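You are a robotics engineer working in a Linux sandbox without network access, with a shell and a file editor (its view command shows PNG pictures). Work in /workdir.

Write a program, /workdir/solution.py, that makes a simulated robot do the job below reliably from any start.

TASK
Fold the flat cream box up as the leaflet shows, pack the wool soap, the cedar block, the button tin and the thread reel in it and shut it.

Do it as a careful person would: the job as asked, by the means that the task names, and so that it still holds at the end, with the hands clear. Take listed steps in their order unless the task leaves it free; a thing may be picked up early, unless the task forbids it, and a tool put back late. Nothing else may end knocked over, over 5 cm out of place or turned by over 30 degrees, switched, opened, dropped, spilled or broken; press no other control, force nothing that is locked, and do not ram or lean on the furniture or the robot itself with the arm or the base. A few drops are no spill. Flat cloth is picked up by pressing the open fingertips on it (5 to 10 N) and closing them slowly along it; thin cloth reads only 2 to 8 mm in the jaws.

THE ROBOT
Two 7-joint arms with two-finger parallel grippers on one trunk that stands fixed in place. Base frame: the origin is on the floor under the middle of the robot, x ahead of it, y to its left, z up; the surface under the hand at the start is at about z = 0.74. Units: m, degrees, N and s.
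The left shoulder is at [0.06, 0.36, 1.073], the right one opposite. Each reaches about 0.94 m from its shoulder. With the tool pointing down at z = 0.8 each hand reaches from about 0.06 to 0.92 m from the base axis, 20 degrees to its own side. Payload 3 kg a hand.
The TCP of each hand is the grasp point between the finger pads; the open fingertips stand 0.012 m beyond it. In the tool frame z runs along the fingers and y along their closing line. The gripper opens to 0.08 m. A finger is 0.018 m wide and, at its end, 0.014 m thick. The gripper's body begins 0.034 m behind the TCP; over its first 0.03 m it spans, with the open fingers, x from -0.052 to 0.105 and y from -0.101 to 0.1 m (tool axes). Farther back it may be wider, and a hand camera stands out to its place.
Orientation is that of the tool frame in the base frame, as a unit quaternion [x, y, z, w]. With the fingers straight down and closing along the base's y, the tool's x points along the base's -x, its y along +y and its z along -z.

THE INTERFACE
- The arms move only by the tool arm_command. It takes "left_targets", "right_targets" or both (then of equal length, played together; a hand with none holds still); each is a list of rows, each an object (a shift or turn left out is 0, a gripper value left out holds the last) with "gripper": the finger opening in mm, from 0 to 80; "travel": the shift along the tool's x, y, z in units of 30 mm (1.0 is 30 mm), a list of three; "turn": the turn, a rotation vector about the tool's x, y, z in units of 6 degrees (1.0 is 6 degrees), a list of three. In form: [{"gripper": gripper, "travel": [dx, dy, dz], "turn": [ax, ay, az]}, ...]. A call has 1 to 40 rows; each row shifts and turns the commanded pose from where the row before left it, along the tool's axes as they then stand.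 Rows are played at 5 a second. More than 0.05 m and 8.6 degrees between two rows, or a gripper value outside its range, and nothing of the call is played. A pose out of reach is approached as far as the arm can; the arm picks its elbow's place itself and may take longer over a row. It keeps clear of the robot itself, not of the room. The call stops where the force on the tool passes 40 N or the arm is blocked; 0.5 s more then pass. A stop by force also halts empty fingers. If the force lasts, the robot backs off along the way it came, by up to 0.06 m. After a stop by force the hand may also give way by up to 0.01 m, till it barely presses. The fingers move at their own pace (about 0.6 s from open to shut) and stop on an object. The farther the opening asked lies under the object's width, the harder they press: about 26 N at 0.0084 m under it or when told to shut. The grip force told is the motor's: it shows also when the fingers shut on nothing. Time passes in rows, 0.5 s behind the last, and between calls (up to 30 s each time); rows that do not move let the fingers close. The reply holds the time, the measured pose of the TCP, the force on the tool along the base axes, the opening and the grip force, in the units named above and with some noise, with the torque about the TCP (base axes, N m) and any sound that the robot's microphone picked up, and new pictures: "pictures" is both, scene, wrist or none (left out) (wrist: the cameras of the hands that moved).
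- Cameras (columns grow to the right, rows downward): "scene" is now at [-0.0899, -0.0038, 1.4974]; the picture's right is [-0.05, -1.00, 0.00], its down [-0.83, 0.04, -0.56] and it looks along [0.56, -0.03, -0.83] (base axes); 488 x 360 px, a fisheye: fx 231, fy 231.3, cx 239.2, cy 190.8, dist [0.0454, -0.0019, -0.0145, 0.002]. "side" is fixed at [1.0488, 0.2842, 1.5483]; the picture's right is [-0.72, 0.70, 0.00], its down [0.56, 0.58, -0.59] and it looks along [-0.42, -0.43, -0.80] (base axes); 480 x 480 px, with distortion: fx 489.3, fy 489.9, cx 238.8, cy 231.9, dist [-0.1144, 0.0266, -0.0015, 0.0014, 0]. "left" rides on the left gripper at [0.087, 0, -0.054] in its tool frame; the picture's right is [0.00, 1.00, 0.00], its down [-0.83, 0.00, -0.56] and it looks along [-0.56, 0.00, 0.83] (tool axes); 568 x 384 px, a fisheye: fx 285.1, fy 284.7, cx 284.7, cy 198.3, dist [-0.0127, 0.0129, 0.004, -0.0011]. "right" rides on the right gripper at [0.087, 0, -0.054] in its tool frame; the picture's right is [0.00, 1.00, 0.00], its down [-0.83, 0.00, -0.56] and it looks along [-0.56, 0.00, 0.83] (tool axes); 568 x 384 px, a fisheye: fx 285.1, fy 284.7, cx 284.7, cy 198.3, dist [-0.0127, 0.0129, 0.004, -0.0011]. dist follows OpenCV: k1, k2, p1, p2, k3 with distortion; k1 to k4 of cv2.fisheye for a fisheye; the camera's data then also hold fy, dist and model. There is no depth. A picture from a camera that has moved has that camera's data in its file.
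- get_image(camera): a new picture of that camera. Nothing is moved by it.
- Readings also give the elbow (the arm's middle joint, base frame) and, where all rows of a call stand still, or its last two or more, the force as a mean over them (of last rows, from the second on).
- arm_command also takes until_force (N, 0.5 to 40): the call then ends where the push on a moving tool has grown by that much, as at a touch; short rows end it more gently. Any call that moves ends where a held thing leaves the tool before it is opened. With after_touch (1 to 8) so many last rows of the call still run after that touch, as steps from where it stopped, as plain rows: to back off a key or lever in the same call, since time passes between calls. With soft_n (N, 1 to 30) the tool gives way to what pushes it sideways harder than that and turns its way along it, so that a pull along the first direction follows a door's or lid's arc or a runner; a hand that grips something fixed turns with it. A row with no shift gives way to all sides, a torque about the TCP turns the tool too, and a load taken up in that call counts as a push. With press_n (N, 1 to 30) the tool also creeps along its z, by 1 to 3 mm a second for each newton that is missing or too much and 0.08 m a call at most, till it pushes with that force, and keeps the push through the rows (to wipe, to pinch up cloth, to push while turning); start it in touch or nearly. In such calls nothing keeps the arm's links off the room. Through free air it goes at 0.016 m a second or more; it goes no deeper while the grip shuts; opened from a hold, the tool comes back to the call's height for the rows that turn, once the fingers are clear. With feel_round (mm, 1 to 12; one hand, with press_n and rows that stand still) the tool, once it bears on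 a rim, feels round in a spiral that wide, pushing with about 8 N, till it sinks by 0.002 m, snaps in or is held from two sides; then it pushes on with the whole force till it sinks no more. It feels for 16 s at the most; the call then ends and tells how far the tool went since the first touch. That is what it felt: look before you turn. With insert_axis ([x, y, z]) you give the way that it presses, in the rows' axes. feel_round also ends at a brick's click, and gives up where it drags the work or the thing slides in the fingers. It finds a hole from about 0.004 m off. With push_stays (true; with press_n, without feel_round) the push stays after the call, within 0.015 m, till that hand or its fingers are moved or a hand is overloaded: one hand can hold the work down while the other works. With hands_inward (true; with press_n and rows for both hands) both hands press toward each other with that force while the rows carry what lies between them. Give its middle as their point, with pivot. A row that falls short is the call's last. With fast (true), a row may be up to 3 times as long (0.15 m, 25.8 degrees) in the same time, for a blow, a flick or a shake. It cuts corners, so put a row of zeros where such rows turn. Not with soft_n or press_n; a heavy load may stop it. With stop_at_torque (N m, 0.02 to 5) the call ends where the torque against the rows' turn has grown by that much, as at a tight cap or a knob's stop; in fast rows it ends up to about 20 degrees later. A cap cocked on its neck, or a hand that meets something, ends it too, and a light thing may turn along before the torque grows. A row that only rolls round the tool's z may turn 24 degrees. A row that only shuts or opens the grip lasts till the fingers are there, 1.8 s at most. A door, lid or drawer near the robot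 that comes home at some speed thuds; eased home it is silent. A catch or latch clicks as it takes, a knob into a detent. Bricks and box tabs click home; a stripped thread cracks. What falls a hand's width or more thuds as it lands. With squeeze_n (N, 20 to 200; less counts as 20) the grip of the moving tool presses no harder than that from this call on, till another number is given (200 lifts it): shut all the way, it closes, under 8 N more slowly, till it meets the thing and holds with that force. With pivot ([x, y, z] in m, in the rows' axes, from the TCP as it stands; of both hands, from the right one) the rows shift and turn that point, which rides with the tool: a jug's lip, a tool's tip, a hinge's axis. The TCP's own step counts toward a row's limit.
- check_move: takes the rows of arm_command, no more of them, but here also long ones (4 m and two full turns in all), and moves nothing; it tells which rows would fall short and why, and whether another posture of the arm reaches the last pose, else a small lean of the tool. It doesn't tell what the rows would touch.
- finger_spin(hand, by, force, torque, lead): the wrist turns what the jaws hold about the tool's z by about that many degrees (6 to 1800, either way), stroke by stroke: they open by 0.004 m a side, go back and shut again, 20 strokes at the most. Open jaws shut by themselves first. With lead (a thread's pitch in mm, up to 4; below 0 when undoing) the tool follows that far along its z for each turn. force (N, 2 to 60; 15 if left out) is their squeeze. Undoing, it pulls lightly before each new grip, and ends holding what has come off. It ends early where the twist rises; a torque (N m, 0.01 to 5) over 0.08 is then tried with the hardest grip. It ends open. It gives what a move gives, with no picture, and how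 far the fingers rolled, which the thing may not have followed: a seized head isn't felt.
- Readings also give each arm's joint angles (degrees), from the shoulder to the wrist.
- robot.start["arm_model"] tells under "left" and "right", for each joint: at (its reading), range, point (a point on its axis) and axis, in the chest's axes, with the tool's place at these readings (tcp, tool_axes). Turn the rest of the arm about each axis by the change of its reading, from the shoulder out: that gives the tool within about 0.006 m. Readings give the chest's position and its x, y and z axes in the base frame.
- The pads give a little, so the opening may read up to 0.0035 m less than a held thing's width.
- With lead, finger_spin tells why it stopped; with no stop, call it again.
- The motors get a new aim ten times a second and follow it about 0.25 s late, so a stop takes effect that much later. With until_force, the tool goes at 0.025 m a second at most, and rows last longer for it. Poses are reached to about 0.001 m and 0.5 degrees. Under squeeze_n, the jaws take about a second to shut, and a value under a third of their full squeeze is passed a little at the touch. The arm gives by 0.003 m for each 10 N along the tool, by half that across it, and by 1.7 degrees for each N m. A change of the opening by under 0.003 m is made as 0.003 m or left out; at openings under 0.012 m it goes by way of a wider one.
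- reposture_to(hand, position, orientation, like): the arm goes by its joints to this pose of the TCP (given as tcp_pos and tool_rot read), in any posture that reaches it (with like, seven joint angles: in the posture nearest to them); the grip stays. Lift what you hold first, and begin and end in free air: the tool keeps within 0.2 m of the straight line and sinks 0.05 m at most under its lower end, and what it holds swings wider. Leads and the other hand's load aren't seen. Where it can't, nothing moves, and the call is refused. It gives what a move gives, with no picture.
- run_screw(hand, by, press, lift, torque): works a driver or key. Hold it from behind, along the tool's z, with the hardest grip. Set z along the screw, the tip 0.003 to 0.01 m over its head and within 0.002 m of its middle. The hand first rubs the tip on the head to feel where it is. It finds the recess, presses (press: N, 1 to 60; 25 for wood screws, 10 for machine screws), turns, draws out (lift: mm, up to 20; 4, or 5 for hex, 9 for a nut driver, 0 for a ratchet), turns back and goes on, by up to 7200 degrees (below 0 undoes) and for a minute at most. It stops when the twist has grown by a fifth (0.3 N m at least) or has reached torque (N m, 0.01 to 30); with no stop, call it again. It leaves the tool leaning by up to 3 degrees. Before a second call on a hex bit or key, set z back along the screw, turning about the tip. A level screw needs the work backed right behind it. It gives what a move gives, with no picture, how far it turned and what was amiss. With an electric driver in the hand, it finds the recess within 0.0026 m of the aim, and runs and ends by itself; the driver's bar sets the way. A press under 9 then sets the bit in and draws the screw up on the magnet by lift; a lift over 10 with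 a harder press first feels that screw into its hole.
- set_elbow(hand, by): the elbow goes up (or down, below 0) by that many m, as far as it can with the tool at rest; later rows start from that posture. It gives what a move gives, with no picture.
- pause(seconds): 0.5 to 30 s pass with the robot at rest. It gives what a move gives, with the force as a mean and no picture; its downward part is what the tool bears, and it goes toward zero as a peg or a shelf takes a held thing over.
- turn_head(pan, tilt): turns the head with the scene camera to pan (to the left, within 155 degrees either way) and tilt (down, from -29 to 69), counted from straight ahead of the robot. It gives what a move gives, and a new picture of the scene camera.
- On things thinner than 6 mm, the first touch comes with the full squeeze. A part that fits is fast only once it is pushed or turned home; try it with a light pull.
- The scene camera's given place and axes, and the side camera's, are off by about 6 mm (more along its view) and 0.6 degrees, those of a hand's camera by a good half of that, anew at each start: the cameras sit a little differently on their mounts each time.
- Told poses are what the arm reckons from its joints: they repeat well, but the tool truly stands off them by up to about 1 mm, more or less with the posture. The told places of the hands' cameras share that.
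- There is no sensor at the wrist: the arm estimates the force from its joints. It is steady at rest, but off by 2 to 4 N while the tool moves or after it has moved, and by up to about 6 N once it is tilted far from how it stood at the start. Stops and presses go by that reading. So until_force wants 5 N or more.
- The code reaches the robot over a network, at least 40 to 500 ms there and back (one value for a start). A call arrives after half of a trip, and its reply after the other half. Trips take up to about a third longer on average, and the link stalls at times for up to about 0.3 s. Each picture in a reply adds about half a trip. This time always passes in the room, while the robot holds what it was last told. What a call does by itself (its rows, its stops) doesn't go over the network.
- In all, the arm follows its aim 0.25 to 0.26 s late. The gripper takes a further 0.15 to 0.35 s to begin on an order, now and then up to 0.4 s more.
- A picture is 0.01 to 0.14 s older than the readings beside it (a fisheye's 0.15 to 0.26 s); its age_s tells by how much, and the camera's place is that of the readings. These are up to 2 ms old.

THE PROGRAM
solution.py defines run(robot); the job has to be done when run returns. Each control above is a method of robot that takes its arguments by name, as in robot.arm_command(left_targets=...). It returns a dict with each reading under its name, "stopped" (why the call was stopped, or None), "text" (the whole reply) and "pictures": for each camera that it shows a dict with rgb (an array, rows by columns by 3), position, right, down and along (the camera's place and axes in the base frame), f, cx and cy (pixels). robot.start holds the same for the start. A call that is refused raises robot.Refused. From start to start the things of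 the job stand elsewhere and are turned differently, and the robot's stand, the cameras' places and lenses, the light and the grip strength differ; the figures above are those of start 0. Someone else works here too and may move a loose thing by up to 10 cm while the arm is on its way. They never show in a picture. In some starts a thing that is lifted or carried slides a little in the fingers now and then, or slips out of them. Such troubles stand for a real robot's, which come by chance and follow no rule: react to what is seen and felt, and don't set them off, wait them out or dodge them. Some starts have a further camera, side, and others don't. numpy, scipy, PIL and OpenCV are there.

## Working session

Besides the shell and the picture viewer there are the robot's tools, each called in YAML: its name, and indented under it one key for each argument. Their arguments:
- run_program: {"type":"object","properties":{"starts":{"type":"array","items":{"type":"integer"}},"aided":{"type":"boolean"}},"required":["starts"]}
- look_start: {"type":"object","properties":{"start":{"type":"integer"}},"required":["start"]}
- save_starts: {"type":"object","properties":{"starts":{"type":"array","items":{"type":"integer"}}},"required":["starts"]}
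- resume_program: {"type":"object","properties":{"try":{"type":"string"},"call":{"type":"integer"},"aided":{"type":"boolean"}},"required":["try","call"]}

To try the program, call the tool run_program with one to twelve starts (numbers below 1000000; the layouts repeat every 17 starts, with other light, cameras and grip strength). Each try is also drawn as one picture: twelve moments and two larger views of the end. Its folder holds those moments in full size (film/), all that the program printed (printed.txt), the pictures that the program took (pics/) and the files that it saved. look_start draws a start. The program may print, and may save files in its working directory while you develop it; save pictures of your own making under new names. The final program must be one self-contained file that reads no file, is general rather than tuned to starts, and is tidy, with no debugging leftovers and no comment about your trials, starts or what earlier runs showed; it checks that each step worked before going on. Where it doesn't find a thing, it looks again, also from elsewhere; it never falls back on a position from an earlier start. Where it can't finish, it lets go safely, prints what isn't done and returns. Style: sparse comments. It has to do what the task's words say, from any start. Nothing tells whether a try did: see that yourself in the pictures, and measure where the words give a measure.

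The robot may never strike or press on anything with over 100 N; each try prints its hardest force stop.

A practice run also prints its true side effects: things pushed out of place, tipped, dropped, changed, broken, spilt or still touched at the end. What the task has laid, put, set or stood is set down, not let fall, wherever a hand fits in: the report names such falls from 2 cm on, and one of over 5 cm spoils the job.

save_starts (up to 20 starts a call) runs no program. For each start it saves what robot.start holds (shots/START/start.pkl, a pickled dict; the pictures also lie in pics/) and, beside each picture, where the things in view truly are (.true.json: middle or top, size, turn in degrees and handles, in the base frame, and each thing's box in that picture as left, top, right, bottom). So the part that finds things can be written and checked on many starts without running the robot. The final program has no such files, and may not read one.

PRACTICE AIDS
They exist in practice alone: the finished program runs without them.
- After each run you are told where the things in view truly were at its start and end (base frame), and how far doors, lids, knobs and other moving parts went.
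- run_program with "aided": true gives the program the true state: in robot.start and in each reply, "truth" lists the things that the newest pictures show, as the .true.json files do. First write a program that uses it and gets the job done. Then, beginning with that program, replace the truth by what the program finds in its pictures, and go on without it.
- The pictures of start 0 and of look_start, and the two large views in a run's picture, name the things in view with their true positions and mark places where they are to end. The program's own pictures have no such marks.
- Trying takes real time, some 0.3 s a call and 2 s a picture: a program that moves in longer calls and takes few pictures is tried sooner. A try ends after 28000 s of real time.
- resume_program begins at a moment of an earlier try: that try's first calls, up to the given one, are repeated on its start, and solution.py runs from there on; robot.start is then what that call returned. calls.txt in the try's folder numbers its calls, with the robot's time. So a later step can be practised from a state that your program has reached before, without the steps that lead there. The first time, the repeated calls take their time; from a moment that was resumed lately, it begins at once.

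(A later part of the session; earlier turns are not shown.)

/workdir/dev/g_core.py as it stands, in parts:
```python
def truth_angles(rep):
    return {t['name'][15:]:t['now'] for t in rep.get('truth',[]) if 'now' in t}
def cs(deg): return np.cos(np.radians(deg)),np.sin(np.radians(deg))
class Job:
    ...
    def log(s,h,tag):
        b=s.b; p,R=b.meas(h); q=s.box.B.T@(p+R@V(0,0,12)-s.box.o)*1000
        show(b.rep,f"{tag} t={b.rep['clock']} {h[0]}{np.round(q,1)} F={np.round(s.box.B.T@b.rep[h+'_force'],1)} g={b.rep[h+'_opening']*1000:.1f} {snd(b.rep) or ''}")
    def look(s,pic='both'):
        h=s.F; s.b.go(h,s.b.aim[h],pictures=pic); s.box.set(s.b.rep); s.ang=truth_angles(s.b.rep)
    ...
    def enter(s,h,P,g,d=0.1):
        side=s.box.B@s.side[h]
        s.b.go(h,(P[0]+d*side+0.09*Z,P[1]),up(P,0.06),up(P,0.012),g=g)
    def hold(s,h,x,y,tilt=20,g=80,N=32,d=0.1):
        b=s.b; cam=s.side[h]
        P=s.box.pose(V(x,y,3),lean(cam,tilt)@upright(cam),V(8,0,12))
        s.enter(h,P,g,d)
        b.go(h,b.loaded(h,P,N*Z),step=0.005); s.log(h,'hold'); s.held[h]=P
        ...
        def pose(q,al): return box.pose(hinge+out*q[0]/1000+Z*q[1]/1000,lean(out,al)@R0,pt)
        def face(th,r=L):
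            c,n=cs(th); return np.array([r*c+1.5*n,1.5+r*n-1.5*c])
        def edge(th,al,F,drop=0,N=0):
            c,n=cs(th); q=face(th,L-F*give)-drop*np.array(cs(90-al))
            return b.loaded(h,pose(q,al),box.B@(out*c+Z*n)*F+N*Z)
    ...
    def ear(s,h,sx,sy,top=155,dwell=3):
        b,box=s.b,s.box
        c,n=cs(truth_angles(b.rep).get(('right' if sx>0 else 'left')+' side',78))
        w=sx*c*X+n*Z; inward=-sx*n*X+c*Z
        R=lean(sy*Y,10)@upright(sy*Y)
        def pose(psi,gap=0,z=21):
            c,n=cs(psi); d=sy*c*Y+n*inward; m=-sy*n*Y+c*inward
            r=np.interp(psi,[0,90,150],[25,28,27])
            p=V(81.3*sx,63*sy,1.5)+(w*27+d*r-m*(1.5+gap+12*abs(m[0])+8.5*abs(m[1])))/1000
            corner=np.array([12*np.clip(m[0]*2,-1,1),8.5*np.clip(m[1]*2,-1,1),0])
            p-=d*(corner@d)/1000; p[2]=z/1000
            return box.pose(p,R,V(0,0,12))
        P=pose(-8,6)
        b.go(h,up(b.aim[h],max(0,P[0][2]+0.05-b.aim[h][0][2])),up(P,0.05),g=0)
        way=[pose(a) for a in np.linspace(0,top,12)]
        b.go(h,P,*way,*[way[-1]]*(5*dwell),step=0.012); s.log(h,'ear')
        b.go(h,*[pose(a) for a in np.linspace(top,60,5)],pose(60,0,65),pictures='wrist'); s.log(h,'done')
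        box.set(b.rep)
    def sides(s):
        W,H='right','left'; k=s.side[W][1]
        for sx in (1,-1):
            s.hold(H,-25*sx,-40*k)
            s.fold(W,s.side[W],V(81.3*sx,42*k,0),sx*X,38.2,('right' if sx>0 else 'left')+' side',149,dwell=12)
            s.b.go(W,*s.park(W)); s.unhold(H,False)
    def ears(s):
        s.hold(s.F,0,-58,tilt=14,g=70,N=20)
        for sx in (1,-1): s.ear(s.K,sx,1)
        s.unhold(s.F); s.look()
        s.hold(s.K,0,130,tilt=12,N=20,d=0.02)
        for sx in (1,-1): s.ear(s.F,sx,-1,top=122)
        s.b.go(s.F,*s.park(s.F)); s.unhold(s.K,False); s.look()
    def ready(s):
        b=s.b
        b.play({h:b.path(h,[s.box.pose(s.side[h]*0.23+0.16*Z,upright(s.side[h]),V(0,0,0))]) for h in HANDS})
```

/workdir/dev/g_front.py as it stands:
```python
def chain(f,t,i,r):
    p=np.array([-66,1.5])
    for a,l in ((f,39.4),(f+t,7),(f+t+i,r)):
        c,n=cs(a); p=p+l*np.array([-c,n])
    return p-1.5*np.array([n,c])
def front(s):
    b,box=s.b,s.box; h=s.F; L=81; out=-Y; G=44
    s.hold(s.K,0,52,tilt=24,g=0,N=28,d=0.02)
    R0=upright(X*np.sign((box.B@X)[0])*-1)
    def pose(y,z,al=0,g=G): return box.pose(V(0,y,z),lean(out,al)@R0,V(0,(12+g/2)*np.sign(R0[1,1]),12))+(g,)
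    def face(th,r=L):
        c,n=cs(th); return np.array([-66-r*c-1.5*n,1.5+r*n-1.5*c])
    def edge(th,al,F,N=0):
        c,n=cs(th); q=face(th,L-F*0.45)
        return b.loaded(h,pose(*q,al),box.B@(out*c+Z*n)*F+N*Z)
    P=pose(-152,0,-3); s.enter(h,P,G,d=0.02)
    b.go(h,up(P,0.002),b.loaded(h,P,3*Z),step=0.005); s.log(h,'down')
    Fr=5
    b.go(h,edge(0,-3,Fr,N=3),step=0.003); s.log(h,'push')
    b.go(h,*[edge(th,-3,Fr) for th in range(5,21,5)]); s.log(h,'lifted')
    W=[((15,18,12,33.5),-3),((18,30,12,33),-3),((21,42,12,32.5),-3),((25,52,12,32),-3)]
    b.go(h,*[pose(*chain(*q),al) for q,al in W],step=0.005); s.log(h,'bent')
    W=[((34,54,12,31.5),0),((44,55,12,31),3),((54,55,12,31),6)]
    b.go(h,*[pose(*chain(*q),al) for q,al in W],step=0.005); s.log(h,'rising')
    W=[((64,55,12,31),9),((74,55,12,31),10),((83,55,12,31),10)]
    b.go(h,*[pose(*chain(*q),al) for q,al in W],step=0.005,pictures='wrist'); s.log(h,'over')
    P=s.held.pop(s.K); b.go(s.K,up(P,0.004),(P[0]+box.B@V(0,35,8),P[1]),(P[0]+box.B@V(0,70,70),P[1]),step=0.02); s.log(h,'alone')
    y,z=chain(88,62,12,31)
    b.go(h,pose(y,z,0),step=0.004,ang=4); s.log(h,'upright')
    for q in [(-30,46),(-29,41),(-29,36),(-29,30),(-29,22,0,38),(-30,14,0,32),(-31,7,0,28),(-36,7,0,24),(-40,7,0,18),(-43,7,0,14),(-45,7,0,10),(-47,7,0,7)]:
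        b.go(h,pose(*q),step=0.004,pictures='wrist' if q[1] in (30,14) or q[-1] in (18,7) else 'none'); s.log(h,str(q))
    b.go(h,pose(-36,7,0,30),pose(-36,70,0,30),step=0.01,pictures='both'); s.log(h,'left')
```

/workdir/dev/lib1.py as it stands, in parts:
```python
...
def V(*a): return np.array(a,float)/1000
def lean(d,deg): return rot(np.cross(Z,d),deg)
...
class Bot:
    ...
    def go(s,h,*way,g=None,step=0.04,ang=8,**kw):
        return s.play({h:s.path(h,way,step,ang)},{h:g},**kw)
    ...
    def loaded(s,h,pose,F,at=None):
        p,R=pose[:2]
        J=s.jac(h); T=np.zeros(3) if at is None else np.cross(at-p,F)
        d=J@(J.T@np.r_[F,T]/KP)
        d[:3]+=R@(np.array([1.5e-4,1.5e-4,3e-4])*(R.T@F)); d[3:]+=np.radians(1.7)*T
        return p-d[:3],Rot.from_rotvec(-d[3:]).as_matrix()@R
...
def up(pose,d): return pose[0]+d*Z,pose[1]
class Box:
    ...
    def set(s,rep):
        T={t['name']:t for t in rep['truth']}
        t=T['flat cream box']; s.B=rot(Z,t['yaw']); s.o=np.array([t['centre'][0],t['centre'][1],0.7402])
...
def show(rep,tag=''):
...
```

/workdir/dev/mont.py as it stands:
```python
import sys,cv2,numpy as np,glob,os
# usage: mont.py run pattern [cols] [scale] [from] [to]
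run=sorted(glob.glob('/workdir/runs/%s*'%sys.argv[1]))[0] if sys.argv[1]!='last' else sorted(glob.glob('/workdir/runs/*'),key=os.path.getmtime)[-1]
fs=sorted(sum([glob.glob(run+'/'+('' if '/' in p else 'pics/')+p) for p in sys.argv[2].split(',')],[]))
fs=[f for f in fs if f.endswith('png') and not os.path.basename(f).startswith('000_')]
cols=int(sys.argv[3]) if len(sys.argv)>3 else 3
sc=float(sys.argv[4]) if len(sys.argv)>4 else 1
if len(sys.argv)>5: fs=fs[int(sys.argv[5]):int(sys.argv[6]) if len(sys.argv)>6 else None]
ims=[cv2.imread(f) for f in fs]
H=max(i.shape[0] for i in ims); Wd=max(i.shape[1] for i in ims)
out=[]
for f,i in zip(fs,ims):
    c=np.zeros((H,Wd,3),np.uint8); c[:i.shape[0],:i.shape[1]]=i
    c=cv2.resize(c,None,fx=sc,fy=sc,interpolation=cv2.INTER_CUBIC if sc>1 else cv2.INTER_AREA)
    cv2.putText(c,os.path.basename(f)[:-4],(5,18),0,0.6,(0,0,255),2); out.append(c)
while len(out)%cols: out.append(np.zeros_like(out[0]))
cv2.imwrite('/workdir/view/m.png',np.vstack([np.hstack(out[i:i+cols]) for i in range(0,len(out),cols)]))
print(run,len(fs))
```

```bash
cd /workdir; cat $(ls -dt runs/*|head -1)/log.txt | sed 's/Lfe=[0-9.-]*, //; s/Rfe=[0-9.-]*, //' ; python3 dev/mont.py last '*right.png' 3 0.8 -9
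```

```text
down t=94.3 r[-108.3   84.    20.8] F=[-0.9 -1.   0.6] g=0.0  | box=[0.598, -0.016, 0.741] -175.0 t0, Lbe=-0.6, Lside=82.8, Rside=75.1
0 t=95.1 r[-97.4  87.7  21. ] F=[-0.2  0.1 -0.7] g=0.0  | box=[0.598, -0.016, 0.741] -175.0 t0, Lbe=5.0, Lside=86.0, Rside=75.1
     holder [-2.3, 3.2, 15.3] [0.5908, 0.0335, 0.7568]
10 t=96.8 r[-93.8  90.9  21. ] F=[-0.4  0.8 -0.2] g=0.0  | box=[0.598, -0.016, 0.742] -175.0 t0, Lbe=9.1, Lside=88.6, Rside=75.1
     holder [-2.3, 3.0, 15.4] [0.5908, 0.0333, 0.7568]
20 t=97.7 r[-89.6  92.9  21.5] F=[-2.  -1.6  0. ] g=0.0  | box=[0.598, -0.016, 0.742] -175.0 t0, Lbe=13.5, Lside=93.6, Rside=75.1
     holder [-2.5, 2.9, 14.4] [0.5906, 0.0331, 0.7568]
30 t=98.5 r[-84.5  94.4  21.6] F=[-1.9 -1.   0.6] g=0.0  | box=[0.597, -0.017, 0.742] -176.0 t0, Lbe=19.8, Lside=97.3, Rside=75.1
     holder [-2.1, 2.3, 14.3] [0.5906, 0.0328, 0.7568]
40 t=99.4 r[-82.4  94.1  21.8] F=[-3.9  1.   2.4] g=0.0  | box=[0.597, -0.017, 0.742] -176.0 t0, Lbe=19.7, Lside=101.3, Rside=75.1, back=-1.9
     holder [-2.6, 2.5, 15.0] [0.5905, 0.0328, 0.7569]
50 t=100.3 r[-79.   93.5  22.1] F=[-5.5  5.6  1.6] g=0.0  | box=[0.597, -0.017, 0.743] -176.0 t1, Lbe=20.0, Lside=109.2, Rside=75.1, back=-5.5, front=1.3
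     holder [-3.0, 2.6, 15.2] [0.5904, 0.0328, 0.757]
60 t=101.2 r[-77.3  92.8  22.5] F=[-5.7  9.4  1.5] g=0.0  | box=[0.597, -0.016, 0.744] -176.0 t2, Lbe=20.4, Lside=112.6, Rside=75.1, back=-7.2, front=1.8
     holder [-3.8, 3.9, 16.1] [0.5902, 0.0331, 0.7571]
70 t=102.1 r[-72.2  91.5  22.3] F=[-8.8 11.6  0.4] g=0.0  | box=[0.595, -0.015, 0.744] -176.0 t2, Lbe=21.5, Lside=117.1, Rside=75.1, back=-9.7, front=2.3
     holder [-6.3, 7.0, 18.9] [0.589, 0.0336, 0.757]
80 t=103.0 r[-67.4  89.8  22.8] F=[-10.5  16.8   1.1] g=0.0  | box=[0.593, -0.014, 0.745] -177.0 t3, Lbe=23.9, Lside=120.5, Rside=75.1, back=-12.6, front=3.2
     holder [-8.7, 8.7, 20.8] [0.588, 0.0345, 0.7574]
90 t=103.9 r[-55.9  72.2  21.8] F=[1.1 1.5 4.2] g=0.0  | box=[0.575, 0.002, 0.741] 178.0 t0, Lbe=38.1, Lside=93.8, Rside=75.1, front=1.0
     holder [-0.7, -0.3, 16.3] [0.5904, 0.0315, 0.7567]
 | box=[0.575, 0.002, 0.741] 178.0 t0, Lbe=33.4, Lside=94.2, Rside=75.1, front=1.0
/workdir/runs/031_start0 9
```

View /workdir/view/m.png

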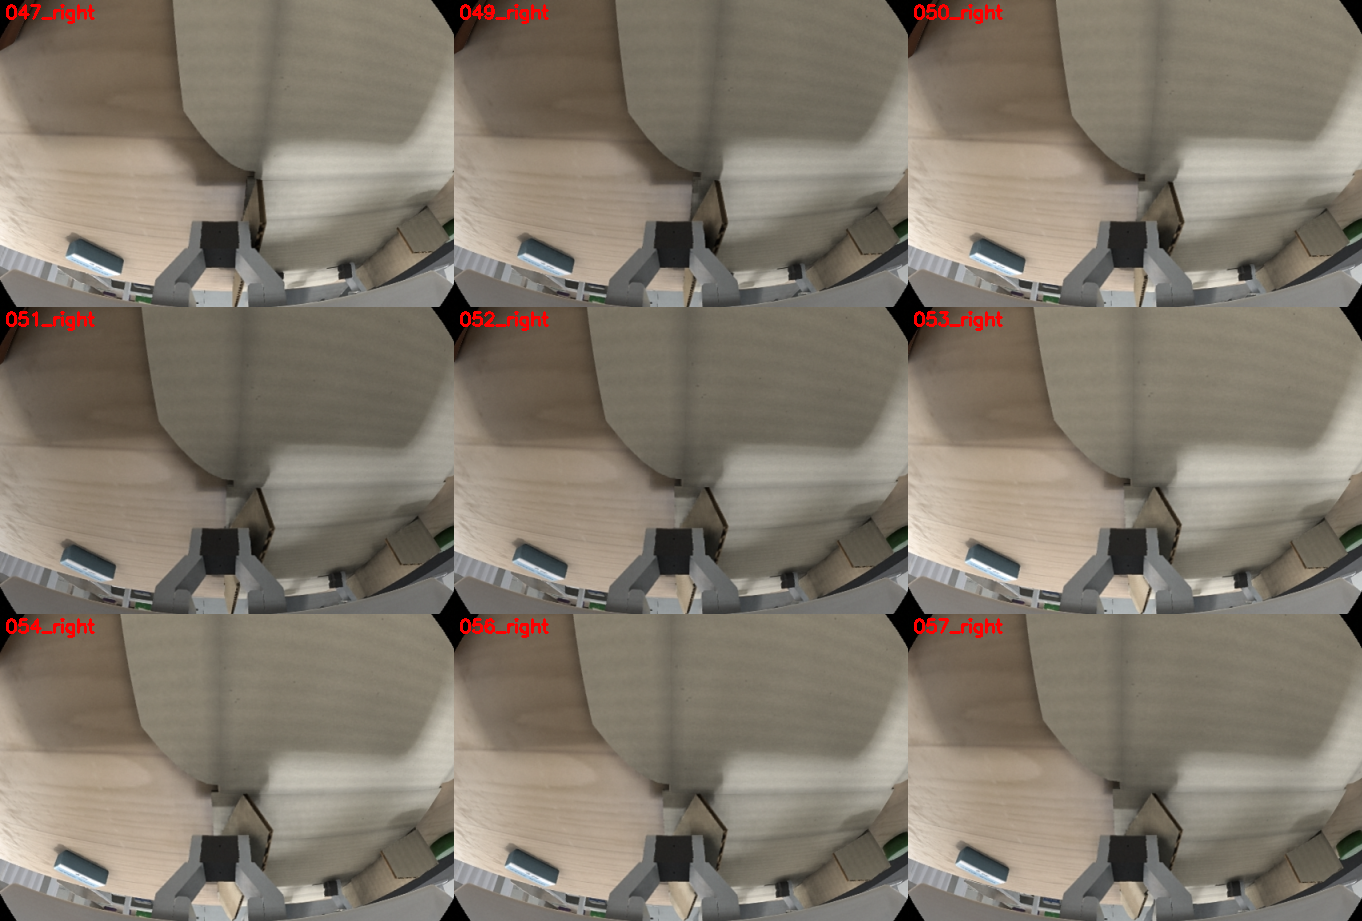

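```bash
cd /workdir/dev; python3 - <<'EOF'
s=open('g_core.py').read()
s=s.replace("""        def pose(psi,gap=0,z=21):""","""        def pose(psi,gap=0,z=12):""")
s=s.replace("r=np.interp(psi,[0,90,150],[25,28,27])","r=np.interp(psi,[55,90,150],[35,28,30])")
s=s.replace("(w*27+d*r-m*","(w*14+d*r-m*")
s=s.replace("return box.pose(p,R,V(0,0,12))\n        P=pose(-8,6)","return box.pose(p,lean(sx*X,np.interp(psi,[40,80],[9,0.01]))@R,V(0,0,12))\n        P=pose(-10,7)")
s=s.replace("s.hold(H,-25*sx,-40*k)","s.hold(H,-14*sx,-40*k)")
open('g_core.py','w').write(s)
EOF
cat > m.py <<'EOF'
def run(robot):
    j=Job(robot)
    try:
        j.ready(); j.sides(); j.ears(); front(j)
    except Abort: pass
    show(robot.get_image(camera='side'))
EOF
cat lib1.py g_core.py g_front.py m.py > ../solution.py
```

```text
(no output)
```

run_program:
  starts: [0]
  aided: true

```text
start 0: the program ran to its end; ended at 181 s after 72 calls; force stops 0; side effects: none; picture: runs/032_start0/film.png
truly, at the start (base frame, m): flat cream box middle [0.593, -0.021, 0.741], turned -175.0 degrees; wool soap middle [0.826, 0.025, 0.749], turned -48.0 degrees; flat cream box inside top [0.593, -0.022, 0.743], turned -175.0 degrees; cedar block middle [0.783, -0.215, 0.749], turned -140.0 degrees; button tin middle [0.395, -0.03, 0.749], turned 49.0 degrees; thread reel middle [0.446, -0.148, 0.75], turned 32.0 degrees; flat cream box right lid wing middle [0.518, -0.198, 0.741], turned to 0.0 degrees (shut 90.0, open 0.0); flat cream box lid flap middle [0.615, -0.264, 0.741], turned to 0.0 degrees (shut 90.0, open 0.0); box leaflet middle [0.661, -0.431, 0.873], turned -180.0 degrees; flat cream box lid middle [0.608, -0.187, 0.741], turned to -0.0 degrees (shut 90.0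, open 0.0); flat cream box right back ear middle [0.501, -0.115, 0.741], turned to 0.0 degrees (shut 90.0, open 0.0); flat cream box back wall middle [0.601, -0.107, 0.741], turned to -0.0 degrees (shut 90.0, open 0.0); flat cream box inner wall middle [0.581, 0.11, 0.741], turned to 0.0 degrees (shut 90.0, open 0.0); flat cream box left lid wing middle [0.7, -0.182, 0.741], turned to 0.0 degrees (shut 90.0, open 0.0); flat cream box right side middle [0.492, -0.03, 0.741], turned to 0.0 degrees (shut 90.0, open 0.0); flat cream box wall top middle [0.583, 0.088, 0.741], turned to -0.0 degrees (shut 90.0, open 0.0)
truly, at the end (base frame, m): flat cream box middle [0.597, -0.022, 0.742], turned -175.0 degrees; wool soap middle [0.826, 0.025, 0.749], turned -48.0 degrees; flat cream box inside top [0.597, -0.023, 0.743], turned -175.0 degrees; cedar block middle [0.783, -0.215, 0.749], turned -140.0 degrees; button tin middle [0.395, -0.03, 0.749], turned 49.0 degrees; thread reel middle [0.446, -0.148, 0.75], turned 32.0 degrees; flat cream box front wall middle [0.589, 0.064, 0.742], turned to 0.1 degrees (shut 90.0, open 0.0); flat cream box right front ear middle [0.529, 0.044, 0.764], turned to 71.0 degrees (shut 90.0, open 0.0); flat cream box left front ear middle [0.653, 0.055, 0.765], turned to 69.9 degrees (shut 90.0, open 0.0); flat cream box wall top middle [0.587, 0.087, 0.743], turned to 17.2 degrees (shut 90.0, open 0.0); flat cream box back wall middle [0.605, -0.108, 0.742], turned to 0.0 degrees (shut 90.0, open 0.0); flat cream box lid middle [0.612, -0.188, 0.742], turned to -0.0 degrees (shut 90.0, open 0.0); flat cream box inner wall middle [0.585, 0.109, 0.749], turned to -1.3 degrees (shut 90.0, open 0.0); flat cream box right back ear middle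 [0.54, -0.09, 0.764], turned to 89.9 degrees (shut 90.0, open 0.0); flat cream box left back ear middle [0.665, -0.079, 0.764], turned to 89.0 degrees (shut 90.0, open 0.0); flat cream box right side middle [0.513, -0.029, 0.761], turned to 81.1 degrees (shut 90.0, open 0.0)
truly, parts that move: flat cream box right lid wing turns from 90 (shut) to 0 (open) degrees: 0 at the start, 0 to 0.1 on the way, 0.1 at the end; flat cream box lid flap turns from 90 (shut) to 0 (open) degrees: 0 at the start, 0 to 0 on the way, 0 at the end; flat cream box lid turns from 90 (shut) to 0 (open) degrees: -0 at the start, -0 to -0 on the way, -0 at the end; flat cream box right back ear turns from 90 (shut) to 0 (open) degrees: 0 at the start, -17.4 to 158.1 on the way, 89.9 at the end; flat cream box back wall turns from 90 (shut) to 0 (open) degrees: -0 at the start, -0 to -0 on the way, 0 at the end; flat cream box inner wall turns from 90 (shut) to 0 (open) degrees: 0 at the start, -1.3 to 10 on the way, -1.3 at the end; flat cream box left lid wing turns from 90 (shut) to 0 (open) degrees: 0 at the start, 0 to 0.1 on the way, 0.1 at the end; flat cream box right side turns from 90 (shut) to 0 (open) degrees: 0 at the start, 0 to 142 on the way, 81.1 at the end
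```

```bash
cd /workdir; cat $(ls -dt runs/*|head -1)/log.txt | grep -v -E "^(down|push|hold|rest)"  ; python3 dev/mont.py last '*left.png,*side.png,*right.png' 3 0.8 -6
```

```text
lifted t=14.8 r[123.3  43.3  18.9] F=[9.9 2.9 1.6] g=0.0  | box=[0.596, -0.02, 0.741] -174.0 t0, Rside=31.3
over t=33.0 r[71.5 41.5 19.4] F=[6.2 2.2 8.6] g=0.0  | box=[0.597, -0.02, 0.741] -174.0 t0, Rbe=-17.4, Rfe=-17.5, Rside=142.0
done t=35.0 r[124.1  41.8  54.7] F=[-1.   0.4  0.2] g=0.0  | box=[0.597, -0.02, 0.741] -174.0 t0, Rbe=-5.4, Rfe=-5.5, Rside=84.5
lifted t=50.5 r[-122.    44.1   22.7] F=[-13.4   2.5   4.8] g=0.0  | box=[0.595, -0.021, 0.741] -175.0 t0, Lside=38.2, Rfe=-5.5, Rside=84.5
over t=69.4 r[-73.5  43.7  20.6] F=[-8.3 -0.1  5.7] g=0.0  | box=[0.595, -0.021, 0.741] -175.0 t0, Lbe=-11.0, Lfe=-11.0, Lside=139.5, Rfe=-5.5, Rside=84.5
done t=71.6 r[-123.4   42.1   54.4] F=[-0.6 -0.   2.1] g=0.0  | box=[0.595, -0.021, 0.741] -175.0 t0, Lbe=-0.6, Lfe=-0.6, Lside=83.0, Rbe=-5.4, Rfe=-5.5, Rside=84.5
ear t=90.0 r[56.4 43.2 11.5] F=[-0.7 -0.6 -0.6] g=0.0  | box=[0.595, -0.021, 0.741] -175.0 t0, Lfe=-0.6, Lside=83.0, Rbe=158.1, Rfe=-5.5, Rside=78.4
done t=92.2 r[66.1 89.9 64.7] F=[ 0.  -0.6 -0.5] g=0.0  | box=[0.595, -0.021, 0.741] -175.0 t0, Lfe=-0.6, Lside=82.9, Rbe=89.9, Rfe=-5.5, Rside=78.3
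ear t=101.4 r[-57.1  44.4  11.6] F=[ 0.8 -0.4  2.3] g=0.0  | box=[0.595, -0.021, 0.741] -175.0 t0, Lbe=156.5, Lfe=-0.6, Lside=78.1, Rbe=89.9, Rfe=-5.5, Rside=78.3
done t=103.7 r[-66.1  90.4  65. ] F=[ 0.3 -0.   1.1] g=0.0  | box=[0.595, -0.021, 0.741] -175.0 t0, Lbe=89.0, Lfe=-0.6, Lside=78.1, Rfe=-5.5, Rside=78.3
ear t=121.5 l[ 48.1 -59.   11.8] F=[1.6 0.2 0.2] g=0.0  | box=[0.596, -0.021, 0.742] -175.0 t0, Lbe=89.0, Rbe=89.9, Rfe=126.7, Rside=87.6
done t=123.7 l[ 68.  -91.2  64.6] F=[ 1.7  1.3 -0.6] g=0.0  | box=[0.596, -0.021, 0.742] -175.0 t0, Lbe=89.0, Rbe=89.9, Rfe=71.1
ear t=133.0 l[-47.2 -58.5  11.4] F=[ 1.6 -0.9  1.6] g=0.0  | box=[0.596, -0.021, 0.742] -175.0 t0, Lbe=89.0, Lfe=124.8, Lside=84.9, Rbe=89.9
done t=135.2 l[-66.7 -91.   64.9] F=[1.1 1.1 0.6] g=0.0  | box=[0.596, -0.021, 0.742] -175.0 t0, Lbe=89.0, Lfe=69.9, Rbe=89.9
lifted t=151.9 l[   0.5 -177.8   27.6] F=[  1.2 -10.5   1.4] g=41.6  | box=[0.597, -0.022, 0.741] -175.0 t0, Lbe=89.0, Lside=80.1, Rbe=89.9, Rfe=71.0, Rside=81.1, front=8.1, inner=10.0, top=11.0
bent t=155.0 l[   0.7 -139.    57.2] F=[ 1.9 -0.6  0.4] g=43.7  | box=[0.597, -0.022, 0.741] -175.0 t0, Lbe=89.0, Lfe=69.9, Lside=80.1, Rbe=89.9, Rfe=71.0, Rside=81.1, inner=-1.3, top=17.2
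rising t=157.4 l[   0.2 -106.    62.8] F=[ 1.4  0.6 -0.6] g=43.7  | box=[0.597, -0.022, 0.741] -175.0 t0, Lbe=89.0, Lfe=69.9, Lside=80.1, Rbe=89.9, Rfe=71.0, Rside=81.1, inner=-1.3, top=17.2
over t=159.8 l[  0.5 -73.6  55.6] F=[ 0.  -0.8 -0.2] g=43.7  | box=[0.597, -0.022, 0.741] -175.0 t0, Lbe=89.0, Lfe=69.9, Lside=80.1, Rbe=89.9, Rfe=71.0, Rside=81.1, inner=-1.3, top=17.2
alone t=162.1 l[ -0.  -72.8  55.5] F=[ 0.6 -0.7  0.9] g=43.7  | box=[0.597, -0.022, 0.742] -175.0 t0, Lbe=89.0, Lfe=69.9, Rbe=89.9, Rfe=71.0, Rside=81.1, inner=-1.3, top=17.2
upright t=163.3 l[  0.4 -66.3  54.4] F=[ 0.4 -0.1 -0.7] g=43.7  | box=[0.597, -0.022, 0.742] -175.0 t0, Lbe=89.0, Lfe=69.9, Rbe=89.9, Rfe=71.0, Rside=81.1, inner=-1.3, top=17.2
(-30, 46) t=164.6 l[  0.3 -63.6  45. ] F=[ 1.9  1.1 -0.3] g=43.7  | box=[0.597, -0.022, 0.742] -175.0 t0, Lbe=89.0, Lfe=69.9, Rbe=89.9, Rfe=71.0, Rside=81.1, inner=-1.3, top=17.2
(-29, 41) t=165.6 l[  0.7 -63.5  40.1] F=[ 1.5 -0.2  1.3] g=43.7  | box=[0.597, -0.022, 0.742] -175.0 t0, Lbe=89.0, Lfe=69.9, Rbe=89.9, Rfe=71.0, Rside=81.1, inner=-1.3, top=17.2
(-29, 36) t=166.7 l[ -0.1 -62.4  35.5] F=[ 2.3 -0.5 -0.8] g=43.7  | box=[0.597, -0.022, 0.742] -175.0 t0, Lbe=89.0, Lfe=69.9, Rbe=89.9, Rfe=71.0, Rside=81.1, inner=-1.3, top=17.2
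(-29, 30) t=167.7 l[  0.1 -62.8  28.3] F=[-0.1  0.9  0.2] g=43.7  | box=[0.597, -0.022, 0.742] -175.0 t0, Lbe=89.0, Lfe=69.9, Rbe=89.9, Rfe=71.0, Rside=81.1, inner=-1.3, top=17.2
(-29, 22, 0, 38) t=169.0 l[  0.2 -60.3  20.9] F=[1.1 1.1 0.5] g=37.8  | box=[0.597, -0.022, 0.742] -175.0 t0, Lbe=89.0, Lfe=69.9, Rbe=89.9, Rfe=71.0, Rside=81.1, inner=-1.3, top=17.2
(-30, 14, 0, 32) t=170.2 l[  0.6 -57.6  13. ] F=[2.4 1.5 0.6] g=31.8  | box=[0.597, -0.022, 0.742] -175.0 t0, Lfe=69.9, Lside=80.1, Rbe=89.9, Rfe=71.0, Rside=81.1, inner=-1.3, top=17.2
(-31, 7, 0, 28) t=171.3 l[  0.6 -56.5   5.3] F=[0.6 0.8 1.1] g=27.6  | box=[0.597, -0.022, 0.742] -175.0 t0, Lfe=69.9, Lside=80.1, Rbe=89.9, Rfe=71.0, Rside=81.1, inner=-1.3, top=17.2
(-36, 7, 0, 24) t=172.7 l[  0.3 -60.    5.6] F=[ 2.1  2.2 -0.8] g=23.8  | box=[0.597, -0.022, 0.742] -175.0 t0, Lfe=69.9, Lside=80.1, Rbe=89.9, Rfe=71.0, Rside=81.1, inner=-1.3, top=17.2
(-40, 7, 0, 18) t=174.0 l[  0.2 -60.9   5.5] F=[ 1.6  2.6 -0.6] g=17.8  | box=[0.597, -0.022, 0.742] -175.0 t0, Lbe=89.0, Lfe=69.9, Rbe=89.9, Rfe=71.0, Rside=81.1, inner=-1.3, top=17.2
(-43, 7, 0, 14) t=175.4 l[  0.1 -61.7   5.6] F=[-0.1  1.5 -2. ] g=13.6  | box=[0.597, -0.022, 0.742] -175.0 t0, Lbe=89.0, Lfe=69.9, Rbe=89.9, Rfe=71.0, Rside=81.1, inner=-1.3, top=17.2
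(-45, 7, 0, 10) t=176.7 l[  0.1 -61.7   5.5] F=[-0.   1.8 -1.7] g=9.5  | box=[0.597, -0.022, 0.742] -175.0 t0, Lbe=89.0, Lfe=69.9, Rbe=89.9, Rfe=71.0, Rside=81.1, inner=-1.3, top=17.2
(-47, 7, 0, 7) t=178.3 l[  0.1 -61.7   5.5] F=[-0.1  1.6 -2. ] g=7.0  | box=[0.597, -0.022, 0.742] -175.0 t0, Lbe=89.0, Lfe=69.9, Rbe=89.9, Rfe=71.0, Rside=81.1, inner=-1.3, top=17.2
left t=181.0 l[ -0.2 -62.9  69.3] F=[ 1.1 -0.3 -1. ] g=30.1  | box=[0.597, -0.022, 0.742] -175.0 t0, Lbe=89.0, Lfe=69.9, Rbe=89.9, Rfe=71.0, Rside=81.1, inner=-1.3, top=17.2
 | box=[0.597, -0.022, 0.742] -175.0 t0, Lbe=89.0, Lfe=69.9, Rbe=89.9, Rfe=71.0, Rside=81.1, inner=-1.3, top=17.2
/workdir/runs/032_start0 6
```

View /workdir/view/m.png

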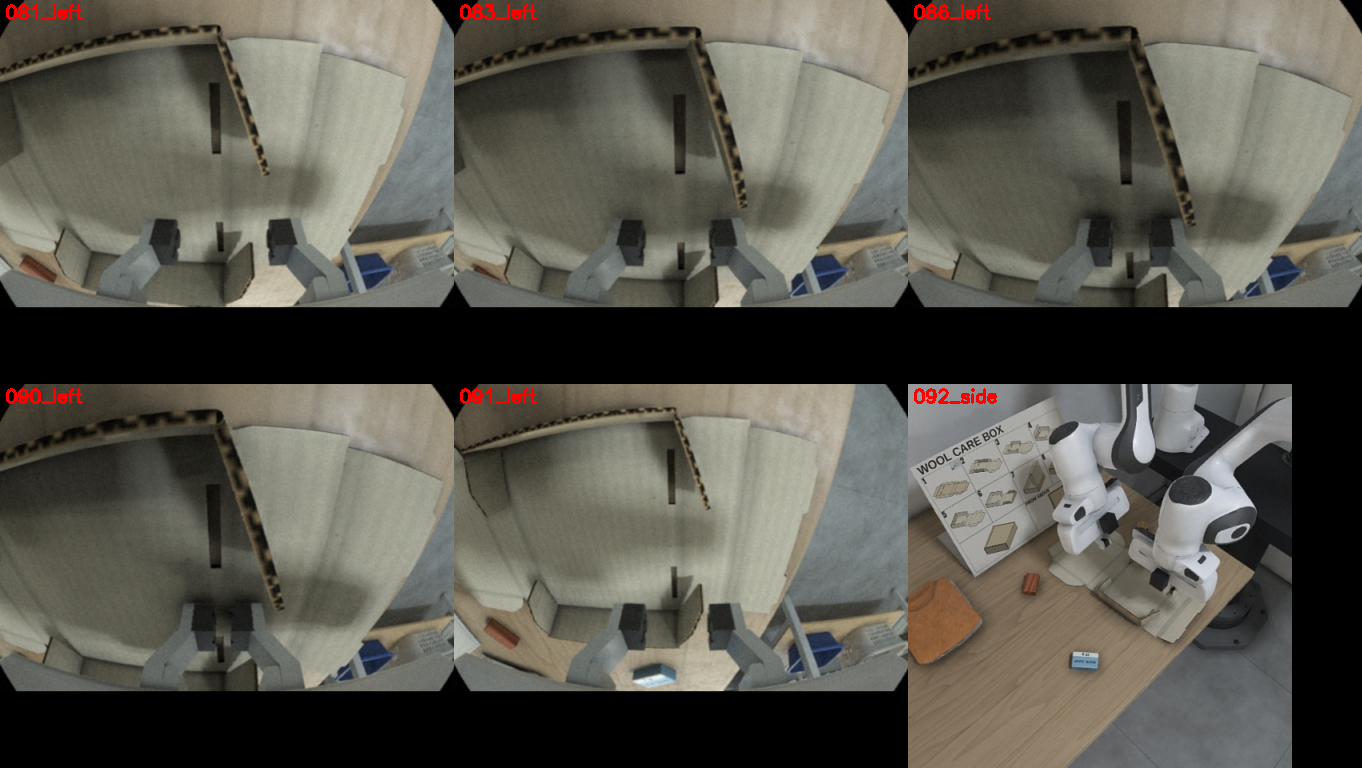

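```bash
cd /workdir/dev; grep -n "" ../runs/032_start0/calls.txt | sed -n 44,58p; python3 - <<'EOF'
s=open('g_front.py').read()
a=s.index("    def edge(th,al,F,N=0):"); c=s.index("    W=[((64,55,12,31),9)")
s=s[:a]+'''    def edge(th,al,F,N=0,drop=0):
        c,n=cs(th); q=face(th,L-F*0.45)
        return b.loaded(h,pose(q[0],q[1]-drop,al),box.B@(out*c+Z*n)*F+N*Z)
    P=pose(-152,0,-3); s.enter(h,P,G,d=0.02)
    b.go(h,up(P,0.002),b.loaded(h,P,3*Z),step=0.005); s.log(h,'down')
    Fr=4
    b.go(h,edge(0,-3,Fr,N=3),step=0.003); s.log(h,'push')
    b.go(h,*[edge(th,np.interp(th,[5,40],[-3,10]),Fr) for th in range(5,46,5)]); s.log(h,'lifted')
    b.go(h,pose(-152,40,3),pose(-156,12,0),pictures='wrist'); s.log(h,'rest')
    box.set(b.rep); A=truth_angles(b.rep); E=chain(A['front wall'],A['wall top'],A['inner wall'],35.6)
    th0=np.degrees(np.arctan2(E[1],-66-E[0])); m=7; r=35.6-m+ERR
    b.go(h,pose(E[0]-4,E[1]-m,0),*[edge(th,0,Fr,drop=m) for th in np.linspace(th0,27,4)],step=0.008); s.log(h,'again')
    b.go(h,*[pose(*(chain(*q,35.6)-(-0.7,m-ERR)),0) for q in ((19,24,12),(21,38,12),(25,53,12))],step=0.005); s.log(h,'bent')
    W=[((34,54,12,r),0),((44,55,12,r),3),((54,55,12,r),6)]
    b.go(h,*[pose(*chain(*q),al) for q,al in W],step=0.005); s.log(h,'rising')
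'''+s[c:].replace(',31)',',r)')
s='ERR=0\n'+s
open('g_front.py','w').write(s)
EOF
cat > m.py <<'EOF'
def run(robot):
    j=Job(robot)
    try:
        j.look(); front(j)
    except Abort: pass
    show(robot.get_image(camera='side'))
EOF
cat lib1.py g_core.py g_front.py m.py > ../solution.py
```

```text
44:44 135.2 s arm_command
45:45 137.8 s arm_command
46:46 139.3 s arm_command
47:47 140.8 s arm_command
48:48 142.6 s arm_command
49:49 144.2 s arm_command
50:50 147.8 s arm_command
51:51 149.2 s arm_command
52:52 150.5 s arm_command
53:53 151.9 s arm_command
54:54 155.0 s arm_command
55:55 157.4 s arm_command
56:56 159.8 s arm_command
57:57 162.1 s arm_command
58:58 163.3 s arm_command
```

resume_program:
  try: "032_start0"
  call: 47
  aided: true

```text
start 0: the program ran to its end; ended at 174 s after 20 calls; force stops 1, the hardest at 48 N; side effects: care box inner is still touched; picture: runs/033_start0/film.png
truly, at the start (base frame, m): flat cream box middle [0.593, -0.021, 0.741], turned -175.0 degrees; wool soap middle [0.826, 0.025, 0.749], turned -48.0 degrees; flat cream box inside top [0.593, -0.022, 0.743], turned -175.0 degrees; cedar block middle [0.783, -0.215, 0.749], turned -140.0 degrees; button tin middle [0.395, -0.03, 0.749], turned 49.0 degrees; thread reel middle [0.446, -0.148, 0.75], turned 32.0 degrees; flat cream box right lid wing middle [0.518, -0.198, 0.741], turned to 0.0 degrees (shut 90.0, open 0.0); flat cream box lid flap middle [0.615, -0.264, 0.741], turned to 0.0 degrees (shut 90.0, open 0.0); box leaflet middle [0.661, -0.431, 0.873], turned -180.0 degrees; flat cream box lid middle [0.608, -0.187, 0.741], turned to -0.0 degrees (shut 90.0, open 0.0); flat cream box right back ear middle [0.501,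 -0.115, 0.741], turned to 0.0 degrees (shut 90.0, open 0.0); flat cream box back wall middle [0.601, -0.107, 0.741], turned to -0.0 degrees (shut 90.0, open 0.0); flat cream box inner wall middle [0.581, 0.11, 0.741], turned to 0.0 degrees (shut 90.0, open 0.0); flat cream box left lid wing middle [0.7, -0.182, 0.741], turned to 0.0 degrees (shut 90.0, open 0.0); flat cream box right side middle [0.492, -0.03, 0.741], turned to 0.0 degrees (shut 90.0, open 0.0); flat cream box wall top middle [0.583, 0.088, 0.741], turned to -0.0 degrees (shut 90.0, open 0.0)
truly, at the end (base frame, m): flat cream box middle [0.598, -0.027, 0.741], turned -175.0 degrees; wool soap middle [0.826, 0.025, 0.749], turned -48.0 degrees; flat cream box inside top [0.599, -0.028, 0.743], turned -175.0 degrees; cedar block middle [0.783, -0.215, 0.749], turned -140.0 degrees; button tin middle [0.395, -0.03, 0.749], turned 49.0 degrees; thread reel middle [0.446, -0.148, 0.75], turned 32.0 degrees; flat cream box wall top middle [0.593, 0.036, 0.783], turned to 51.1 degrees (shut 90.0, open 0.0); flat cream box inner wall middle [0.595, 0.014, 0.784], turned to 40.5 degrees (shut 90.0, open 0.0); flat cream box front wall middle [0.593, 0.039, 0.761], turned to 91.6 degrees (shut 90.0, open 0.0); flat cream box right front ear middle [0.533, 0.027, 0.765], turned to 99.2 degrees (shut 90.0, open 0.0); flat cream box left front ear middle [0.654, 0.038, 0.765], turned to 99.1 degrees (shut 90.0, open 0.0); flat cream box back wall middle [0.606, -0.113, 0.742], turned to 0.0 degrees (shut 90.0, open 0.0); flat cream box right back ear middle [0.541, -0.095, 0.764], turned to 89.8 degrees (shut 90.0, open 0.0); flat cream box lid middle [0.613, -0.193, 0.742], turned to -0.0 degrees (shut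 90.0, open 0.0); flat cream box left back ear middle [0.666, -0.085, 0.764], turned to 88.9 degrees (shut 90.0, open 0.0); flat cream box right side middle [0.514, -0.034, 0.761], turned to 80.5 degrees (shut 90.0, open 0.0)
truly, parts that move: flat cream box right lid wing turns from 90 (shut) to 0 (open) degrees: 0 at the start, 0 to 0.1 on the way, 0.1 at the end; flat cream box lid flap turns from 90 (shut) to 0 (open) degrees: 0 at the start, 0 to 0 on the way, 0 at the end; flat cream box lid turns from 90 (shut) to 0 (open) degrees: -0 at the start, -0 to -0 on the way, -0 at the end; flat cream box right back ear turns from 90 (shut) to 0 (open) degrees: 0 at the start, -17.4 to 158.1 on the way, 89.8 at the end; flat cream box back wall turns from 90 (shut) to 0 (open) degrees: -0 at the start, -0 to -0 on the way, 0 at the end; flat cream box inner wall turns from 90 (shut) to 0 (open) degrees: 0 at the start, -0.6 to 47.5 on the way, 40.5 at the end; flat cream box left lid wing turns from 90 (shut) to 0 (open) degrees: 0 at the start, 0 to 0.1 on the way, 0.1 at the end; flat cream box right side turns from 90 (shut) to 0 (open) degrees: 0 at the start, 0 to 142 on the way, 80.5 at the end
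```

```bash
cd /workdir; cat $(ls -dt runs/*|head -1)/log.txt | sed 's/Lbe=[0-9.-]*, //; s/Rbe=[0-9.-]*, //' ; python3 dev/mont.py last '*left.png,*side.png,*right.png' 3 0.8 -9
```

```text
hold t=145.1 r[ 0.7 44.6  6.2] F=[ 3.9 -1.4 25.7] g=0.0  | box=[0.596, -0.021, 0.741] -175.0 t0, Lfe=69.9, Lside=80.1, Rfe=71.0, Rside=81.1
down t=150.2 l[   1.2 -186.     1.8] F=[3.  0.2 3.4] g=43.7  | box=[0.596, -0.021, 0.741] -175.0 t0, Lside=80.1, Rfe=71.0, Rside=81.1
push t=151.4 l[   1.2 -184.3    2. ] F=[  4.4 -12.7   8. ] g=41.3  | box=[0.596, -0.021, 0.741] -175.0 t0, Lside=80.1, Rfe=71.0, Rside=81.1
lifted t=153.9 l[   0.8 -158.4   49.1] F=[ 2.  -4.2  2.2] g=43.0  | box=[0.597, -0.021, 0.741] -175.0 t0, Lfe=69.9, Lside=80.1, Rfe=71.0, Rside=81.1, front=23.8, inner=14.1, top=25.6
rest t=155.1 l[   0.7 -190.4   11.9] F=[2.4 0.1 0.4] g=43.7  | box=[0.597, -0.021, 0.741] -175.0 t0, Lside=80.1, Rfe=71.0, Rside=81.1, front=4.8, inner=-0.6, top=6.8
again t=157.6 l[   0.5 -172.9   29.2] F=[ 3.2 -7.2  2. ] g=42.3  | box=[0.597, -0.022, 0.741] -175.0 t0, Lside=80.1, Rfe=71.0, Rside=81.1, front=13.7, inner=7.9, top=18.9
bent t=160.2 l[   0.4 -139.1   53.7] F=[ 0.2 -3.5  0.7] g=43.0  | box=[0.597, -0.022, 0.741] -175.0 t0, Lfe=69.9, Lside=80.1, Rfe=71.0, Rside=81.1, front=26.2, inner=13.1, top=51.8
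rising t=162.7 l[   0.5 -107.8   62.5] F=[ 0.1 -2.6  2.7] g=43.4  | box=[0.597, -0.022, 0.741] -175.0 t0, Lfe=77.8, Lside=74.7, Rfe=78.6, Rside=76.0, front=57.3, inner=9.7, top=52.5
over t=165.1 l[  0.9 -74.7  55.4] F=[-2.  -1.8  4.2] g=43.7  | box=[0.597, -0.022, 0.741] -175.0 t0, Lfe=98.5, Lside=75.1, Rfe=96.4, Rside=76.4, front=88.2, inner=9.0, top=49.3
alone t=167.2 l[  1.  -74.5  55.6] F=[-0.4 -0.9  2.8] g=43.7  | box=[0.597, -0.022, 0.741] -175.0 t0, Lfe=98.5, Rfe=96.3, Rside=76.6, front=88.4, inner=8.7, top=49.0
upright t=168.5 l[  1.  -68.3  56.1] F=[ 1.9 -2.   6. ] g=43.4  | box=[0.597, -0.022, 0.741] -175.0 t0, Lfe=105.8, Rfe=102.9, Rside=77.8, front=93.0, inner=16.1, top=48.3
(-30, 46) t=169.7 l[  0.8 -64.6  48.6] F=[ 1.2 -5.1  8.4] g=43.0  | box=[0.597, -0.024, 0.741] -175.0 t0, Lfe=105.3, Rfe=101.7, Rside=78.2, front=92.8, inner=36.8, top=44.4
(-29, 41) t=170.7 l[  0.5 -63.5  46.4] F=[ 3.9 -4.5 13.4] g=43.0  | box=[0.597, -0.025, 0.741] -175.0 t0, Lfe=105.3, Rfe=101.5, Rside=78.6, front=92.7, inner=43.8, top=43.9
(-29, 36) t=171.8 l[  0.3 -63.1  45.3] F=[ 7.3 -7.2 22. ] g=42.7  | box=[0.598, -0.025, 0.741] -175.0 t0, Lfe=105.4, Rfe=101.7, Rside=78.9, front=92.7, inner=45.8, top=44.5
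(-29, 30) t=172.8 l[  0.2 -63.   44.2] F=[ 9.5 -8.6 31.1] g=42.3  | box=[0.598, -0.025, 0.741] -175.0 t0, Lfe=105.6, Rfe=101.9, Rside=79.4, front=92.7, inner=47.5, top=45.2
STOP stopped in row 3 (left hand): the force on the tool passed its limit at 48 N (the readings are from after the stop); the commanded pose is now the measured one []
 | box=[0.598, -0.027, 0.741] -175.0 t0, Lfe=98.8, Rfe=98.9, Rside=80.5, front=91.4, inner=40.5, top=51.2
/workdir/runs/033_start0 6
```

View /workdir/view/m.png

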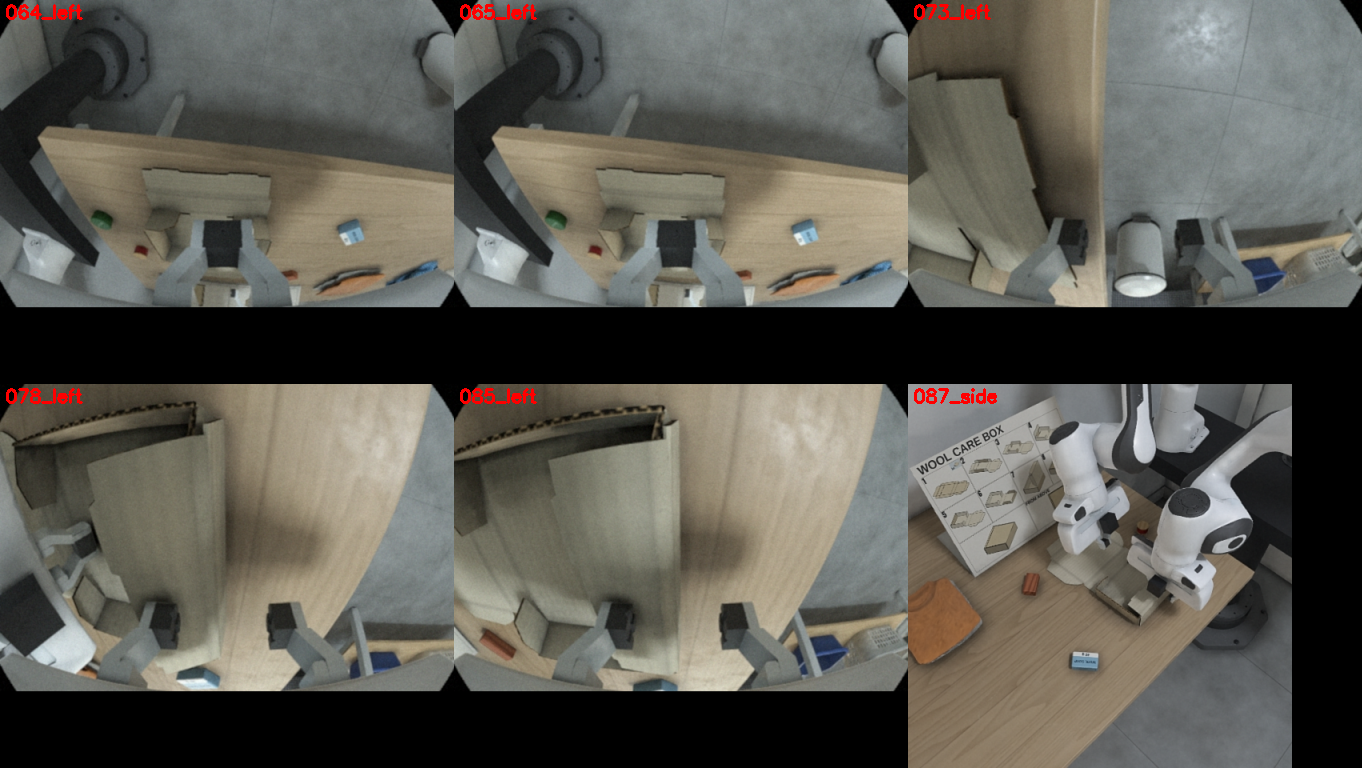

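```bash
cd /workdir/dev; python3 - <<'EOF'
s=open('g_core.py').read()
s=s.replace("+' side',149,dwell=12)","+' side',164,dwell=12)")
s=s.replace("r=np.interp(psi,[55,90,150],[35,28,30])","r=np.interp(psi,[-40,0,55,90,150],[24,35,35,28,30])")
s=s.replace("P=pose(-10,7)","P=pose(-45,6)").replace("np.linspace(0,top,12)","np.linspace(-35,top,15)")
s=s.replace("s.ear(s.F,sx,-1,top=122)","s.ear(s.F,sx,-1,top=145)")
open('g_core.py','w').write(s)
s=open('g_front.py').read()
s=s.replace("W=[((64,55,12,r),9),((74,55,12,r),10),((83,55,12,r),10)]","W=[((62,56,12,r),9),((70,58,12,r),10),((78,60,12,r),10)]")
s=s.replace("chain(88,62,12,r)","chain(83,66,12,r)")
s=s.replace("[(-30,46),(-29,41),(-29,36),(-29,30),(-29,22,0,38)","[(-32,47),(-30,42),(-29,37),(-29,30),(-29,22,0,38)")
open('g_front.py','w').write(s)
EOF
cat > m.py <<'EOF'
def run(robot):
    j=Job(robot)
    try:
        j.ready(); j.sides(); j.ears(); front(j)
    except Abort: pass
    show(robot.get_image(camera='side'))
EOF
cat lib1.py g_core.py g_front.py m.py > ../solution.py
```

```text
(no output)
```

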